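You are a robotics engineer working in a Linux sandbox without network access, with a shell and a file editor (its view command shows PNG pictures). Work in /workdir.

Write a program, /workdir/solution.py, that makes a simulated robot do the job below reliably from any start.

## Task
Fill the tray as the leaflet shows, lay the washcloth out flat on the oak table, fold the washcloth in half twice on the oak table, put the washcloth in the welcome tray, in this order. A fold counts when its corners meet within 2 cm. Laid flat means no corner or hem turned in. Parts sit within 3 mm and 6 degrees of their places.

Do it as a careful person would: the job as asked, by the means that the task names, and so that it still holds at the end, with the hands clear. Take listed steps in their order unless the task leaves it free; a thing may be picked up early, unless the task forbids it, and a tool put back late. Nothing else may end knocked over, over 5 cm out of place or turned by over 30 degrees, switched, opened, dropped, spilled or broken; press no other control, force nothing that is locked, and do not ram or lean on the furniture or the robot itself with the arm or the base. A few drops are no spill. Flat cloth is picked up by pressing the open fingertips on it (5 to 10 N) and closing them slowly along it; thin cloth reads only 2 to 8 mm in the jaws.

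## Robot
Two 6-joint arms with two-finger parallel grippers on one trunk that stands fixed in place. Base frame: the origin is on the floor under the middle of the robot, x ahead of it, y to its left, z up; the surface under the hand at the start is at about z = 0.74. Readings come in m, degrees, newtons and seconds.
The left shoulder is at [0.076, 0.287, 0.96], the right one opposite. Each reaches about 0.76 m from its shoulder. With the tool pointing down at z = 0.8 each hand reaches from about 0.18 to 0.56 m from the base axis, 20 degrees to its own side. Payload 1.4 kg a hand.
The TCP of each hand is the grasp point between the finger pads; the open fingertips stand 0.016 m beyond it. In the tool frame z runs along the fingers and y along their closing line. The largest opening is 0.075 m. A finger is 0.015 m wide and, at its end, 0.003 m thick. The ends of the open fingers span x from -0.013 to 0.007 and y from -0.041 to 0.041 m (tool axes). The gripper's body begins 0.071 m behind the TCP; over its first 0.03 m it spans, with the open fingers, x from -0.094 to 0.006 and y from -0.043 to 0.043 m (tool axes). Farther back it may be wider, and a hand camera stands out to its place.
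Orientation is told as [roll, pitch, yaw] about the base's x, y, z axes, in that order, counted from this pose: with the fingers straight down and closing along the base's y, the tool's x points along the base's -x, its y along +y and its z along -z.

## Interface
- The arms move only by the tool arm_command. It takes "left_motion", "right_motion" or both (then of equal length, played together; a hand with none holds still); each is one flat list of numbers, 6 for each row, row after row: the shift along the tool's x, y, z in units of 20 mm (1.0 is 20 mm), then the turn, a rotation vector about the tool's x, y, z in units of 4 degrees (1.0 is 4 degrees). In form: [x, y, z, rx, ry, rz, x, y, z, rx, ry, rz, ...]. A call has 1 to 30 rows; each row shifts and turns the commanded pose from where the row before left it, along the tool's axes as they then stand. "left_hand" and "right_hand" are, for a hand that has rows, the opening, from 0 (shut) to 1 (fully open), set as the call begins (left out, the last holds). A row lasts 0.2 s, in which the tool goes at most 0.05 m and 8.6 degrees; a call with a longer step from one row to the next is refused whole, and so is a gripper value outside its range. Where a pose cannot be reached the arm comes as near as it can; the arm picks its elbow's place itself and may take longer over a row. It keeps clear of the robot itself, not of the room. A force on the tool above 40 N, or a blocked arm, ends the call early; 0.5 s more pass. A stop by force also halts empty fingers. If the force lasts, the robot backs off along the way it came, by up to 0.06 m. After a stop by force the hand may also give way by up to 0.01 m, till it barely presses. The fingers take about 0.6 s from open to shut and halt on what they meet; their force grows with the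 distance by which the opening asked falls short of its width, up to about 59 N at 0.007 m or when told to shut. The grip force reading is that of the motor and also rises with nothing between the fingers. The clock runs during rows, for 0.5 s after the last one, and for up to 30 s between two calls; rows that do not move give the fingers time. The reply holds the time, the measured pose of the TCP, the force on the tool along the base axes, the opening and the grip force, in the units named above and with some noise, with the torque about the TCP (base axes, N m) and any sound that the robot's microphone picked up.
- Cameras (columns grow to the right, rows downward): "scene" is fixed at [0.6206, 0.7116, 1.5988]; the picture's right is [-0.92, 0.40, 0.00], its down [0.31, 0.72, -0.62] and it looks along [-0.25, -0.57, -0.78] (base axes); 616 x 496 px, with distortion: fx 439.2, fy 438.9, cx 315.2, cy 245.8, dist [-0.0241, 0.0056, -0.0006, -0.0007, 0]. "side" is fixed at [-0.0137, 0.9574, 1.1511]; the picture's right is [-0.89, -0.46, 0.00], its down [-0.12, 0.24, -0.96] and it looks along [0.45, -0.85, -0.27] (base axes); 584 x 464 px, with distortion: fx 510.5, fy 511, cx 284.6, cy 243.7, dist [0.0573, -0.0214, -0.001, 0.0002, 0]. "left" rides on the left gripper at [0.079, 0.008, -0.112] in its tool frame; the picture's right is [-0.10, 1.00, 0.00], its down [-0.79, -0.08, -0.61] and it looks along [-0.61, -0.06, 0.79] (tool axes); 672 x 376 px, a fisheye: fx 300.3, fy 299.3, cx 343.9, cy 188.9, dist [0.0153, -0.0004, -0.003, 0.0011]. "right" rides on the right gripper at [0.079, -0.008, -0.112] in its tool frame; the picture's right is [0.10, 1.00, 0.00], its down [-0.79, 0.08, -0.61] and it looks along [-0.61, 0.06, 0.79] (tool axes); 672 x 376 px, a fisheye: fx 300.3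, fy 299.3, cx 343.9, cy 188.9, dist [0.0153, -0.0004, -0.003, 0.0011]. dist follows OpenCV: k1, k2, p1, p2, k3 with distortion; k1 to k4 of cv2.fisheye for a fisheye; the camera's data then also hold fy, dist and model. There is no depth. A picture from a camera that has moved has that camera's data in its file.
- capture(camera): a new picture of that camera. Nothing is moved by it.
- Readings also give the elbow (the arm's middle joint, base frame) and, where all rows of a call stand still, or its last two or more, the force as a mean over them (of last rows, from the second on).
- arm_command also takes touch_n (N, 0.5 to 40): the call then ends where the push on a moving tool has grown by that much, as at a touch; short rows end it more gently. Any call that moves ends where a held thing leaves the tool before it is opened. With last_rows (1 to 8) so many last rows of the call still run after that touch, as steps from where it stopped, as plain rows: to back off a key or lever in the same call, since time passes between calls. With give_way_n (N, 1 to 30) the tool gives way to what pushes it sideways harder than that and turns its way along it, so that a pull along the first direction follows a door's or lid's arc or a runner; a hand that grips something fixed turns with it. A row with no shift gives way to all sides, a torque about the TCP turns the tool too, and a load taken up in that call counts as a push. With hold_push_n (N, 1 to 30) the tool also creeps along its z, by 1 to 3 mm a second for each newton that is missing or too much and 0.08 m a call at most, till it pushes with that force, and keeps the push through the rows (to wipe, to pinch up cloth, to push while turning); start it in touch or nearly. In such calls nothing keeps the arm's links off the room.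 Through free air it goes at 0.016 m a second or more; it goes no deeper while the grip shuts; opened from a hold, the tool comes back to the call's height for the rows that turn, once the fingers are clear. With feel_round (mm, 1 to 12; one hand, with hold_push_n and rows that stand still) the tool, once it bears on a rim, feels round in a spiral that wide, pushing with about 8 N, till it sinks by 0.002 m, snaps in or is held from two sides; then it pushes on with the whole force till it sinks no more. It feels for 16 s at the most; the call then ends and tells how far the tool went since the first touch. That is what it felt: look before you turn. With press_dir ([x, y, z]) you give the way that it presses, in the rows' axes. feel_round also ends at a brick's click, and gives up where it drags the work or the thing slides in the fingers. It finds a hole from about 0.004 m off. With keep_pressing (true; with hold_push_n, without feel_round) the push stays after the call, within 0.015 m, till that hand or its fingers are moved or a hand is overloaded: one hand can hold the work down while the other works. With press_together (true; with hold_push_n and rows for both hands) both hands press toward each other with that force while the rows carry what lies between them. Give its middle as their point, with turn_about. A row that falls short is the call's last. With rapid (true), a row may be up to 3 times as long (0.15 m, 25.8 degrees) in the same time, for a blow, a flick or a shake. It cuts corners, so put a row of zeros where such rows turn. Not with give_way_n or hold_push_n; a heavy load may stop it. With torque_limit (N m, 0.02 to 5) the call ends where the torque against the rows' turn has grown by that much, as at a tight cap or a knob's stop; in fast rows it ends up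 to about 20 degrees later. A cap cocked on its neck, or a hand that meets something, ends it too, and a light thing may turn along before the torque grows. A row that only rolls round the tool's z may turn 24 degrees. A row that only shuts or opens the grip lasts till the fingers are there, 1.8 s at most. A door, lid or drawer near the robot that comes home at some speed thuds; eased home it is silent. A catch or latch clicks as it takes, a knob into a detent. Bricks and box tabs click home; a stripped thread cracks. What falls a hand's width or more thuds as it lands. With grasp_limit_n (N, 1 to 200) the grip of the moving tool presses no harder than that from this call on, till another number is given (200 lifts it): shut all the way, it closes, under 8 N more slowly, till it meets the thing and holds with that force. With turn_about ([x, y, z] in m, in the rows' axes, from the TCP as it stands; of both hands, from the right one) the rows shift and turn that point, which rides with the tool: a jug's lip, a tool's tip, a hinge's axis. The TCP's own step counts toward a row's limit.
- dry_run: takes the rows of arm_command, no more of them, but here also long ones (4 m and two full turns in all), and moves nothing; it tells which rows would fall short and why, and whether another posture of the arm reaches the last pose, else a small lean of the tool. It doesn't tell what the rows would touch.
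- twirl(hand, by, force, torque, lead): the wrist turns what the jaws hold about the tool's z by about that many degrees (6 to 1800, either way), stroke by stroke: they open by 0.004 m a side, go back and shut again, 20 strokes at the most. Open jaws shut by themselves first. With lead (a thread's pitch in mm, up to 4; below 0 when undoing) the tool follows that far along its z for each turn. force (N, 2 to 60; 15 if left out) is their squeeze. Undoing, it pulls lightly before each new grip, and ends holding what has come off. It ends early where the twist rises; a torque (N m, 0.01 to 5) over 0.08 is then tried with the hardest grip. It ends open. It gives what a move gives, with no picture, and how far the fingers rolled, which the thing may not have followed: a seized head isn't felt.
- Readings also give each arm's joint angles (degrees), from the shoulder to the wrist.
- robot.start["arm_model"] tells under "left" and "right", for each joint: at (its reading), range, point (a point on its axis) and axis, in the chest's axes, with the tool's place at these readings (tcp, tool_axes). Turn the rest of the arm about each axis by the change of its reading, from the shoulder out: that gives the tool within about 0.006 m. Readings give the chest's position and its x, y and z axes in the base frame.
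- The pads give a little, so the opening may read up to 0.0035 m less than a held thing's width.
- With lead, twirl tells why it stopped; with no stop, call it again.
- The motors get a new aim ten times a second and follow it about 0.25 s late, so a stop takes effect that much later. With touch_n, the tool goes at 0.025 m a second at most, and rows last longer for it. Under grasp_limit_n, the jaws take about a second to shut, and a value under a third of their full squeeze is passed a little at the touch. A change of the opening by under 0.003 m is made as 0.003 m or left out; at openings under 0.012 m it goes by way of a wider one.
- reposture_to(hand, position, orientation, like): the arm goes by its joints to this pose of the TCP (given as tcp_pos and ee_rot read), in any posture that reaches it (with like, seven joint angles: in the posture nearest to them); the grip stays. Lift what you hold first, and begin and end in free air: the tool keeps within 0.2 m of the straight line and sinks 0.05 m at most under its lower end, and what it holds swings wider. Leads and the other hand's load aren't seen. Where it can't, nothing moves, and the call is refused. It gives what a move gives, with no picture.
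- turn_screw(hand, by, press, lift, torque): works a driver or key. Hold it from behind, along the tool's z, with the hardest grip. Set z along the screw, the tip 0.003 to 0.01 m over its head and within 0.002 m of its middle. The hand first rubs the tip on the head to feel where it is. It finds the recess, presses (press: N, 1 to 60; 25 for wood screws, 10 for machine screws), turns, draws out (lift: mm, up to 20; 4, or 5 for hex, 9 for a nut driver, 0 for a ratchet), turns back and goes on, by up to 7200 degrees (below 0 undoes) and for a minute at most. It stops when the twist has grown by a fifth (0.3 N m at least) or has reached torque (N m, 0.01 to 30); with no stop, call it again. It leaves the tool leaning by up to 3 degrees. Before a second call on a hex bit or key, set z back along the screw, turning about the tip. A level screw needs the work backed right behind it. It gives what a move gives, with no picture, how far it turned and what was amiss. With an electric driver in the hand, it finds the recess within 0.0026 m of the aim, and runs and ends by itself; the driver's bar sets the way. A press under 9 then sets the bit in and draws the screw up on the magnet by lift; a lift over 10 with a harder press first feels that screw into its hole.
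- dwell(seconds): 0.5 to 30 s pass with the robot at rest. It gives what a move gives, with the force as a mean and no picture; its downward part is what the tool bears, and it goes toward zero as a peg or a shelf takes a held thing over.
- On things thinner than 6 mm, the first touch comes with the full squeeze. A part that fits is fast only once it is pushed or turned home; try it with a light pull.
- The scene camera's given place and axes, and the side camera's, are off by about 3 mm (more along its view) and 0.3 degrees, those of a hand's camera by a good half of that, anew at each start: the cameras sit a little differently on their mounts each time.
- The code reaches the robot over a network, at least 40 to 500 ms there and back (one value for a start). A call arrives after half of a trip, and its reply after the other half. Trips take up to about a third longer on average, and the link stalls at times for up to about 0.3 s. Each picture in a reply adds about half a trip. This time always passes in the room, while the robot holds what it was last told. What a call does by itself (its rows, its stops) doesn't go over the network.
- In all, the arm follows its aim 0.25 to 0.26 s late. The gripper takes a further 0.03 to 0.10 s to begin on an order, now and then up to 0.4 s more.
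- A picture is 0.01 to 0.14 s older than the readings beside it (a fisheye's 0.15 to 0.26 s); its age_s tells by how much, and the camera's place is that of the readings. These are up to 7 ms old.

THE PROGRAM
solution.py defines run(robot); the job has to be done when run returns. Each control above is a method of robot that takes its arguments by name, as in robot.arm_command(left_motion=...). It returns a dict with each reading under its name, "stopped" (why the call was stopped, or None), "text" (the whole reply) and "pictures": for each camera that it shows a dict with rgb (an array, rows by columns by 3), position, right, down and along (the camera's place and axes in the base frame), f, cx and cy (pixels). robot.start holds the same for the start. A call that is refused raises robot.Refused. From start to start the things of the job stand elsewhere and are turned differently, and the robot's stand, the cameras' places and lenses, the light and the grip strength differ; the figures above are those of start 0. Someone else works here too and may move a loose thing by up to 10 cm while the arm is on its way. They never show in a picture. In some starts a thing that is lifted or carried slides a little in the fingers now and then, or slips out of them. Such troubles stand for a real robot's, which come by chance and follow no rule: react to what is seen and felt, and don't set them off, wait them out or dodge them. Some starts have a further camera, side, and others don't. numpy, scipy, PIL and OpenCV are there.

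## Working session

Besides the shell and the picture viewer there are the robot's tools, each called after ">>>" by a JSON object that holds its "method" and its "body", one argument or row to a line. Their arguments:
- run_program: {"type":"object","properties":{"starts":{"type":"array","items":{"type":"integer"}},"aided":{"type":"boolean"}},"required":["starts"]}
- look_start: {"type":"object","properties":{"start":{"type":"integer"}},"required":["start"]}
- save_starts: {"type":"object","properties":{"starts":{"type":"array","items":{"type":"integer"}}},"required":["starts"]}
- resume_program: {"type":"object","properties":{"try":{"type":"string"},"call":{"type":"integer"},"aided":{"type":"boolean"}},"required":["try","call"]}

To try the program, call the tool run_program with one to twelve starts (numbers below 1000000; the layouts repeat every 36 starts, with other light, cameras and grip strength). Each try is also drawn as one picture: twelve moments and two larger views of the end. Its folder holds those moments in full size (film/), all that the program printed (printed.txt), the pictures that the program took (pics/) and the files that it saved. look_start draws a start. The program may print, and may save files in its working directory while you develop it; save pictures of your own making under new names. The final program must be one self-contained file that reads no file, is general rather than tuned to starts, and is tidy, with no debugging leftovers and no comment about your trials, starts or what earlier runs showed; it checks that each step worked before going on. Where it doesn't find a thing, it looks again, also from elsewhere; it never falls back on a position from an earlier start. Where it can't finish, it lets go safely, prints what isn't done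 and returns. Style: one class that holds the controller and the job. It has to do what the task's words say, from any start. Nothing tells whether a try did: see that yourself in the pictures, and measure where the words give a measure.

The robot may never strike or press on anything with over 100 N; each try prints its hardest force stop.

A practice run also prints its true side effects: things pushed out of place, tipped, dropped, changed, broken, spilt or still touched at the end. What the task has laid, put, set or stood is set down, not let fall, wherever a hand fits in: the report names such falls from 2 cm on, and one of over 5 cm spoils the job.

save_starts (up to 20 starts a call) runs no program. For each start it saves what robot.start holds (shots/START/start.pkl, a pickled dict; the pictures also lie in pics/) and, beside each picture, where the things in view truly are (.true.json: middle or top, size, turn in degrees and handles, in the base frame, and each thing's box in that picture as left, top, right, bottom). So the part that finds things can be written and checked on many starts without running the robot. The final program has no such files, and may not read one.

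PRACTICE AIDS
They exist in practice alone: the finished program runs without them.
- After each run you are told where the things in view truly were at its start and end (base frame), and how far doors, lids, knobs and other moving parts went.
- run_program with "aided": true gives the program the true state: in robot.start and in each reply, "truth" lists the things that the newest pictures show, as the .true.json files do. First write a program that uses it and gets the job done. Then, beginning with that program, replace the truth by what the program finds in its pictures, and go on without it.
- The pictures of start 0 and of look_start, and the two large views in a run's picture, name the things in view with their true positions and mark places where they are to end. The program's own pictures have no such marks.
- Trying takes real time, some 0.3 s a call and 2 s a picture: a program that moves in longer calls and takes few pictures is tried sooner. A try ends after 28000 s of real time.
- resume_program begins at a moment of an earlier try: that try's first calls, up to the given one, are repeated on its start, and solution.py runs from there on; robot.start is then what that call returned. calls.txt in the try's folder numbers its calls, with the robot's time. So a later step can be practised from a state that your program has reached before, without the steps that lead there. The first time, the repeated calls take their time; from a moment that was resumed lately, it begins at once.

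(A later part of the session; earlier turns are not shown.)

```bash
cd /workdir/dev; ls; wc -l src/*.py exp/*.py; cat build.py; cat src/a_head.py src/b_arm.py
```

```text
__pycache__
build.py
calib.pkl
common.py
devtools.py
exp
job.py
kin.py
ov.py
sheet.py
src
t1.py
t10.py
t11.py
t12.py
t13.py
t14.py
t15.py
t16.py
t17.py
t18.py
t19.py
t2.py
t20.py
t21.py
t22.py
t23.py
t24.py
t25.py
t26.py
t27.py
t28.py
t3.py
t4.py
t5.py
t6.py
t7.py
t8.py
t9.py
trayfit.py
zoom.py
   157 src/a_head.py
   202 src/b_arm.py
   259 src/c_sight.py
   211 src/d_plan.py
    13 src/e_reach.py
   229 src/f_find.py
   489 src/g_parts.py
    32 exp/c1.py
    26 exp/c2.py
    13 exp/c3.py
    21 exp/f1.py
    38 exp/f2.py
    25 exp/i1.py
    35 exp/lib.py
    24 exp/look1.py
    16 exp/p1.py
    30 exp/p2.py
    17 exp/parts.py
    22 exp/probe.py
    16 exp/s1.py
  1875 total
import glob,sys
src=''.join(open(f).read() for f in sorted(glob.glob('/workdir/dev/src/*.py')))
open('/workdir/dev/job.py','w').write(src)
if len(sys.argv)>1:
    if sys.argv[1]!='final': src+='\n\n'+open('/workdir/dev/devtools.py').read()+'\n\n'+open('/workdir/dev/exp/lib.py').read()+'\n\n'+open('/workdir/dev/exp/'+sys.argv[1]+'.py').read()
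    open('/workdir/solution.py','w').write(src)
    compile(src,'solution.py','exec')
"""Fill the welcome tray as its leaflet shows, then flatten, fold and stow the washcloth."""
import itertools

import cv2
import numpy as np
from scipy import ndimage, optimize
from scipy.spatial.transform import Rotation

HANDS = ("left", "right")
OTHER = {"left": "right", "right": "left"}
JOINTS = [0, 1, 3, 4, 5, 6]          # the six real joints among the seven readings
STIFFNESS = np.array([80.0, 80, 80, 10, 10, 10])  # of the joints, N m per radian
UP = np.array([0.0, 0.0, 1.0])
TABLE = 0.74                         # height of the table top
CLUTTER = 0.085                      # nothing loose on it stands higher
JAW = 0.075                          # largest opening
PLATE = (0.16, 0.433, 0.861)         # front, half width and top of the plate that carries the arms
TIP = 0.016                          # fingertips beyond the TCP
RELEASE = 0.004                      # how far each finger opens to let a part go
VASE_HEIGHT = 0.048
MARKED = 0.5                         # how much a mark stands out from its rim at the least, as a logarithm
SURE, FAIR = 0.45, 0.3               # how well an outline has to match when found and when followed

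# The tray, in its own frame: origin under its middle, x toward the row of holes.
TRAY_HALF = (0.150, 0.105)
TRAY_TOP = 0.022
BAY = (-0.047, 0.0965, 0.0987)       # x of the middle, half sizes
BAY_FLOOR = 0.006
RECESS = (0.0746, 0.0169, 0.0267)
HOLE_X, HOLE_R = 0.122, 0.0151
HOLE_Y = (0.0700, 0.0231, -0.0238, -0.0701)

# What an arm's readings may be off by: joint zeros, give under gravity, play, base and hand offsets.
FLAW_MEAN = np.r_[np.zeros(6), 0.001, 0.0003, 0.012, 0.012, 0.002, 0.001, 0, 0, -0.005, 0, -0.014, np.zeros(6)]
FLAW_SPREAD = np.r_[0.015, 0.015, 0.015, 0.045, 0.035, 0.04, 0.0003, 0.0005, 0.006, 0.006, 0.002, 0.001,
                    0.012, 0.005, 0.004, 0.005, 0.007, 0.0015, 0.0015, 0.002, 0.003, 0.003, 0.003]

# The hand's shape in its tool frame: points on a finger (y from its pad) and balls (x, y, z, radius).
FINGER = np.array([[0, 0, 0.016], [0, 0.003, 0.016], [0.007, 0.004, 0.009], [-0.013, 0.003, 0.007], [0.008, 0, -0.005],
                   [0.008, 0.007, -0.02], [-0.012, 0.006, -0.01], [-0.033, 0.005, -0.02], [-0.033, 0, -0.02],
                   [0.009, 0.016, -0.043], [-0.02, 0.01, -0.04], [-0.05, 0.008, -0.043], [0.01, 0.026, -0.066],
                   [-0.03, 0.02, -0.066], [-0.07, 0.015, -0.066]])
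BALLS = np.array([[x, y, -0.089, 0.02] for x in (-0.076, -0.044, -0.012) for y in (-0.025, 0, 0.025)]
                 + [[-0.044, 0, -0.13, 0.035], [-0.044, 0, -0.17, 0.042], [0.01, 0, -0.125, 0.012],
                    [0.045, 0, -0.125, 0.012], [0.09, 0, -0.122, 0.025]])
GUARD = 0.004 + np.repeat([0, 0.027, 0.01, 0, -0.008], [30, 9, 2, 3, 5])  # what the robot keeps between these and its body


def turn(vector):
    """Rotation matrix (or matrices) of a rotation vector in radians."""
    return Rotation.from_rotvec(vector).as_matrix()


def twist(matrix):
    """Rotation vector of a rotation matrix."""
    return Rotation.from_matrix(matrix).as_rotvec()


def facing(yaw, pitch=0.0, roll=0.0):
    """Tool axes for angles in degrees; a pitch below zero points the fingers forward."""
    angles = np.stack(np.broadcast_arrays(roll, pitch, yaw), -1)
    return Rotation.from_euler("xyz", angles, degrees=True).as_matrix() * [-1, 1, -1]


def unit(vector):
    vector = np.asarray(vector, float)
    return vector / (np.linalg.norm(vector, axis=-1, keepdims=True) + 1e-12)


def size(vector):
    return np.linalg.norm(vector, axis=-1)


def heading(vector):
    """Direction of a vector in the table's plane, in degrees."""
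    return np.degrees(np.arctan2(vector[1], vector[0]))


def toward(degrees):
    """Level unit vector of a heading."""
    angle = np.radians(degrees)
    return np.stack([np.cos(angle), np.sin(angle), 0 * angle], -1)


def wrap(degrees, period=360):
    return (degrees + period / 2) % period - period / 2


def spot(xy, z):
    return np.array([xy[0], xy[1], z])


def ramp(value, low, high):
    return np.clip((value - low) / (high - low), 0, 1)


def shape(profile, balls, grip, square=False, crown=None, mark=None):
    """A mesh of stacked rings from rows (z, half length, half width, tinted up to the next row), all in mm.

    balls cover the part; grip is the height at which it is held; crown is the radius and the heights of an
    untinted head that may hide the rest; mark is the height and radius of a round spot on top, and the tint it lacks.
    """
    rows = np.concatenate([np.linspace(a, [*b[:3], a[3]], int(size(np.subtract(a, b)[:3]) / 6) + 1, endpoint=False)
                           for a, b in zip(profile, profile[1:])] + [profile[-1:]])
    circle = toward(np.arange(32) * 11.25)
    ring = np.clip(circle * 2 ** 0.5, -1, 1) if square else circle
    mesh = ring * rows[:, None, [1, 2, 0]] + rows[:, :1, None] * UP
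    head = None if crown is None else np.concatenate([circle * crown[0] + z * UP for z in crown[1:]]) / 1000
    return dict(mesh=mesh / 1000, tinted=rows[:-1, 3] > 0, balls=np.array(balls) / 1000, grip=grip / 1000,
                crown=head, square=square, mark=mark and (mark[0] / 1000, mark[1] / 1000, mark[2]))


FLASK = shape([(0, 0, 0, 1), (0, 14.5, 14.5, 1), (0.6, 15, 15, 1), (22.4, 15, 15, 0), (47, 15, 15, 1), (56, 15, 15, 1),
               (61, 12.8, 12.8, 1), (64, 9.5, 9.5, 0)],
              [(0, 0, 12, 15), (0, 0, 30, 15), (0, 0, 48, 15), (0, 0, 69, 10)], 48, crown=(9.5, 64, 78))
VASE = shape([(0, 0, 0, 1), (0, 12.5, 12.5, 1), (2.5, 15, 15, 1), (48, 15, 15, 1), (48, 0, 0, 1)],
             [(0, 0, 12, 15), (0, 0, 34, 15)], 37, mark=(48, 4.8, 2))
FLOWER = shape([(0, 0, 0, 1), (0, 2.5, 2.5, 1), (51, 2.5, 2.5, 1), (54, 5.5, 5.5, 1), (62, 5.5, 5.5, 0)],
               [(0, 0, 5, 4), (0, 0, 20, 4), (0, 0, 35, 4), (0, 0, 60, 20)], 64, crown=(18, 62, 66), mark=(64.5, 3.1, 1))
SOAP = shape([(0, 0, 0, 1), (0, 23.5, 13.5, 1), (2.5, 25.7, 15.7, 1), (21.5, 25.7, 15.7, 1), (24, 23.5, 13.5, 1), (24, 0, 0, 1)],
             [(-11, 0, 8, 18), (11, 0, 8, 18)], 17, square=True)
BLOCK = shape([(0, 0, 0, 1), (0, 22, 22, 1), (28, 22, 22, 1), (28, 0, 0, 1)],
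              [(x, y, 14, 14) for x in (-10, 10) for y in (-10, 10)], 20, square=True, mark=(28, 3, 2))

# Each part with the mix of redness, blueness and brightness that sets it off, and its seat in the tray.
PARTS = {
    "yellow flask": dict(FLASK, mix=(-0.5, -1, 0), seat=(HOLE_X, HOLE_Y[0], BAY_FLOOR), rim=TRAY_TOP),
    "pink flask": dict(FLASK, mix=(1, 1, 0), seat=(HOLE_X, HOLE_Y[1], BAY_FLOOR), rim=TRAY_TOP),
    "blue flask": dict(FLASK, mix=(-1, 0.6, -0.2), seat=(HOLE_X, HOLE_Y[2], BAY_FLOOR), rim=TRAY_TOP),
    "vase": dict(VASE, mix=(-0.8, 0, -0.6), seat=(HOLE_X, HOLE_Y[3], BAY_FLOOR), rim=TRAY_TOP),
    "flower": dict(FLOWER, mix=(-1, -0.4, 0), seat=(HOLE_X, HOLE_Y[3], BAY_FLOOR + 0.012), rim=BAY_FLOOR + VASE_HEIGHT),
    "soap": dict(SOAP, mix=(-1.5, -1, 0), seat=(RECESS[0], 0, 0.012), rim=TRAY_TOP),
    "block": dict(BLOCK, mix=None),
}


class Housekeeper:
    """Controller of the two arms, their sight, and the job."""

    def __init__(self, robot):
        self.robot = robot
        self.now = robot.start
        self.arm = {h: self.read_arm(h) for h in HANDS}
        self.flaw = {h: FLAW_MEAN.copy() for h in HANDS}
        self.aim = {h: self.reading(h) for h in HANDS}
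        self.mount = {h: self.read_mount(h) for h in HANDS}
        self.dice = np.random.default_rng(0)
        self.last_moved = None
        self.busy = set()
        self.shunned = {hand: [] for hand in HANDS}
        self.backdrop = 1.0
        self.tray = None
        self.sightings = []
        self.things = {}
        self.oak = {}
        self.seated = []
        self.load = None

    # ------------------------------------------------------------------ kinematics

    def read_arm(self, hand):
        """Link lengths and joint ranges from the robot's description of an arm."""
        model = self.robot.start["arm_model"][hand]
        chest = np.array(self.robot.start["chest position"])
        at = np.radians(model["at"])[JOINTS]
        point = np.array(model["point"])[JOINTS] + chest
        roll_axis = unit(model["axis"][6])
        wrist = point[5] + roll_axis * ((point[4] - point[5]) @ roll_axis)
        forearm = point[3] - point[2]
        return dict(
            side=1 if hand == "right" else -1, range=np.radians(model["range"])[JOINTS],
            base=spot(point[0], point[1, 2]), lead=size(point[1, :2] - point[0, :2]),
            upper=size(point[2] - point[1]), fore=size(forearm), link=size(wrist - point[3]),
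            kink=at[1] + at[2] - np.arctan2(size(forearm[:2]), forearm[2]),
            wrist=np.array(model["tool_axes"]) @ (wrist - chest - model["tcp"]))

    def read_mount(self, hand):
        """Place and axes of a hand's camera in its tool frame."""
        picture = self.robot.start["pictures"][hand]
        place, axes = self.reading(hand)
        return axes.T @ (picture["position"] - place), axes.T @ self.given_axes(picture)

    def reading(self, hand):
        roll, pitch, yaw = self.now[hand + "_ee_rot"]
        return np.array(self.now[hand + "_tcp_pos"]), facing(yaw, pitch, roll)

    def chain(self, hand, q):
        """Tool place, tool axes and the points shoulder, elbow, forearm's end and wrist."""
        arm = self.arm[hand]
        q = np.moveaxis(np.asarray(q), -1, 0)[..., None]
        swing = np.degrees(arm["side"] * q[0, ..., 0])
        out, across = toward(swing), toward(swing + 90)
        slope = q[1] + q[2] + q[3]
        shoulder = arm["base"] + arm["lead"] * out
        elbow = shoulder + arm["upper"] * (np.sin(q[1]) * out + np.cos(q[1]) * UP)
        bend = q[1] + q[2] - arm["kink"]
        end = elbow + arm["fore"] * (np.sin(bend) * out + np.cos(bend) * UP)
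        link = np.sin(slope) * out + np.cos(slope) * UP
        back = np.cos(slope) * out - np.sin(slope) * UP
        lean, roll = arm["side"] * (np.pi / 2 - q[4]), arm["side"] * q[5]
        beside = np.cos(lean) * across - np.sin(lean) * link
        axes = np.stack([np.cos(roll) * back + np.sin(roll) * beside, np.cos(roll) * beside - np.sin(roll) * back,
                         np.cos(lean) * link + np.sin(lean) * across], -1)
        wrist = end + arm["link"] * link
        return wrist - axes @ arm["wrist"], axes, (shoulder, elbow, end, wrist), (out, across, back)

    def solve(self, hand, place, axes):
        """Joint angles for tool poses; the elbow is left straight where a pose is too far."""
        arm = self.arm[hand]
        reach = place + axes @ arm["wrist"] - arm["base"]
        swing = np.arctan2(reach[..., 1], reach[..., 0])
        out, across = toward(np.degrees(swing)), toward(np.degrees(swing) + 90)
        along = axes[..., 2]
        slope = np.arctan2((along * out).sum(-1), along[..., 2]) % (2 * np.pi)
        r = size(reach[..., :2]) - arm["lead"] - arm["link"] * np.sin(slope)
        z = reach[..., 2] - arm["link"] * np.cos(slope)
        upper, fore = arm["upper"], arm["fore"]
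        bend = np.arccos(np.clip((r * r + z * z - upper ** 2 - fore ** 2) / (2 * upper * fore), -1, 1))
        lift = np.arctan2(r, z) - np.arctan2(fore * np.sin(bend), upper + fore * np.cos(bend))
        ahead = np.sin(slope)[..., None] * UP - np.cos(slope)[..., None] * out
        lean = np.arcsin(np.clip((along * across).sum(-1), -1, 1))
        roll = np.arctan2((axes[..., 1] * ahead).sum(-1), -(axes[..., 0] * ahead).sum(-1))
        side = arm["side"]
        return np.stack([side * swing, lift, bend + arm["kink"], slope - lift - bend - arm["kink"],
                         np.pi / 2 - side * lean, side * roll], -1)

    def slack(self, hand, q):
        """Degrees to the nearest joint limit or to a straight elbow."""
        arm = self.arm[hand]
        room = np.minimum(q - arm["range"][:, 0], arm["range"][:, 1] - q).min(-1)
        return np.degrees(np.minimum(room, (q[..., 2] - arm["kink"] - 0.1) / 2))

    def give(self, hand, q, flaw):
        """How far each joint truly stands from its reading."""
        place, axes, (shoulder, elbow, end, wrist), (out, across, back) = self.chain(hand, q)
        grip = place + axes @ [-0.035, 0, -0.1]
        masses = [(1.47, (shoulder + elbow) / 2), (0.98, (elbow + end) / 2), (0.87, (end + 3 * wrist) / 4), (0.75, grip)]
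        load = [9.8 * sum(m * ((c - pivot) * out).sum(-1) for m, c in masses[k:])
                for k, pivot in enumerate((shoulder, elbow, end))]
        load.append(self.arm[hand]["side"] * (back * np.cross(grip - wrist, -7.35 * UP)).sum(-1))
        load = np.stack(load, -1)
        error = np.zeros(np.shape(q)) + flaw[:6]
        error[..., 1:5] += flaw[6:10] * load
        error[..., 3:5] += flaw[10:12] * np.tanh(load[..., 2:] / 0.05)
        return error

    def true_pose(self, hand, q, flaw=None):
        """Where the tool truly is at these joint readings."""
        flaw = self.flaw[hand] if flaw is None else flaw
        place, axes = self.chain(hand, q + self.give(hand, q, flaw))[:2]
        base, tilt = self.arm[hand]["base"], turn([flaw[15], flaw[16], 0])
        return (place + axes @ flaw[17:20] - base) @ tilt.T + base + flaw[12:15], tilt @ axes @ turn(flaw[20:23])

    def joints_for(self, hand, place, axes):
        """Joint readings at which the tool truly has this pose."""
        flaw = self.flaw[hand]
        base, tilt = self.arm[hand]["base"], turn([flaw[15], flaw[16], 0])
        axes = tilt.T @ axes @ turn(flaw[20:23]).T
        q = self.solve(hand, (place - base - flaw[12:15]) @ tilt + base - axes @ flaw[17:20], axes)
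        readings = q - self.give(hand, q - flaw[:6], flaw)
        straight = q[..., 2] < self.arm[hand]["kink"] + 0.02
        readings[..., 2] = np.where(straight, self.arm[hand]["kink"], readings[..., 2])
        return readings

    def joints(self, hand):
        return self.solve(hand, *self.reading(hand))

    def pose(self, hand):
        """True pose of the tool now."""
        return self.true_pose(hand, self.joints(hand))

    def goal(self, hand):
        """True pose that the tool is commanded to."""
        return self.true_pose(hand, self.solve(hand, *self.aim[hand]))

    def width(self, hand):
        return self.now[hand + "_gripper_width"]

    # ------------------------------------------------------------------ motion

    def play(self, tracks, grip=None, **options):
        """Run joint tracks of one or both hands as rows; returns why it stopped early, if it did."""
        count = max(len(track) for track in tracks.values())
        poses = {}
        for hand, track in tracks.items():
            self.last_moved = hand
            track = np.concatenate([track] + [track[-1:]] * (count - len(track)))
            if self.slack(hand, track[-1]) < 0:
                raise RuntimeError(f"a pose is beyond the {hand} arm")
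            poses[hand] = list(zip(*self.chain(hand, track)[:2]))
        for hand, width in (grip or {}).items():
            options[hand + "_hand"] = float(np.clip(width / JAW, 0, 1))
        for first in range(0, count, 30):
            for hand in tracks:
                rows = []
                for place, axes in poses[hand][first:first + 30]:
                    was, old = self.aim[hand]
                    rows += [*(old.T @ (place - was) / 0.02), *(np.degrees(twist(old.T @ axes)) / 4)]
                    self.aim[hand] = place, axes
                options[hand + "_motion"] = [round(float(value), 5) for value in rows]
            self.now = self.robot.arm_command(**options)
            why = self.now["stopped"] or next((text for key, text in self.now.items() if "out of reach" in key), None)
            for hand in tracks:
                if any(key.startswith(hand + " hand out of reach") for key in self.now):
                    self.shunned[hand].append(self.solve(hand, *self.aim[hand]))
                if why:
                    self.aim[hand] = self.reading(hand)
            if why:
                return why
        return None

    def lines(self, paths, step=0.03):
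        """Joint tracks that take one or both tools, in step, on straight lines through true poses."""
        was = {hand: self.goal(hand) for hand in paths}
        tracks = {hand: [] for hand in paths}
        for leg in zip(*paths.values()):
            shifts = {hand: (np.asarray(place, float) - was[hand][0], twist(was[hand][1].T @ (was[hand][1] if axes is None else axes)))
                      for hand, (place, axes) in zip(paths, leg)}
            count = max(max(size(shift) / step, np.degrees(size(spin)) / min(7.5, 400 * step)) for shift, spin in shifts.values())
            share = np.linspace(0, 1, int(count) + 2)[1:, None]
            for hand, (shift, spin) in shifts.items():
                places, turns = was[hand][0] + share * shift, was[hand][1] @ turn(share * spin)
                tracks[hand].append(self.joints_for(hand, places, turns))
                was[hand] = places[-1], turns[-1]
        return {hand: np.concatenate(track) for hand, track in tracks.items()}

    def glide(self, paths, step=0.03, grip=None, rest=0, **options):
        """Straight moves of one or both tools through lists of true poses."""
        tracks = self.lines(paths, step)
        for hand, track in tracks.items():
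            if self.slack(hand, track).min() < 0:
                raise RuntimeError(f"a straight move is beyond the {hand} arm")
            tracks[hand] = np.concatenate([track] + [track[-1:]] * rest)
        return self.play(tracks, None if grip is None else dict.fromkeys(paths, grip), **options)

    def move(self, hand, place, axes=None, step=0.03, **options):
        return self.glide({hand: [(place, axes)]}, step, **options)

    def hold_still(self, hands, rows=1, width=None, **options):
        """Rows without a move, for the jaws or for pressing."""
        tracks = {hand: np.array([self.solve(hand, *self.aim[hand])] * rows) for hand in hands}
        return self.play(tracks, None if width is None else dict.fromkeys(hands, width), **options)

    def settle(self, hand, place, axes, within=0.0007, tries=5):
        """Shift the command until the tool is read to be at a place in spite of the joints' friction."""
        for _ in range(tries):
            miss = place - self.pose(hand)[0]
            if size(miss[:2]) < within and abs(miss[2]) < 2.5 * within:
                return
            aim = self.goal(hand)[0]
            if size(aim + miss - place) > 0.012:
                return
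            self.steer(hand, [(aim + 0.4 * miss, axes), (aim + 0.8 * miss, axes)])

    def steer(self, hand, path, step=0.03, **options):
        """Straight moves of one tool, which nothing is expected to stop."""
        why = self.glide({hand: path}, step, **options)
        if why:
            raise RuntimeError(f"the {hand} arm was stopped: {why}")
```

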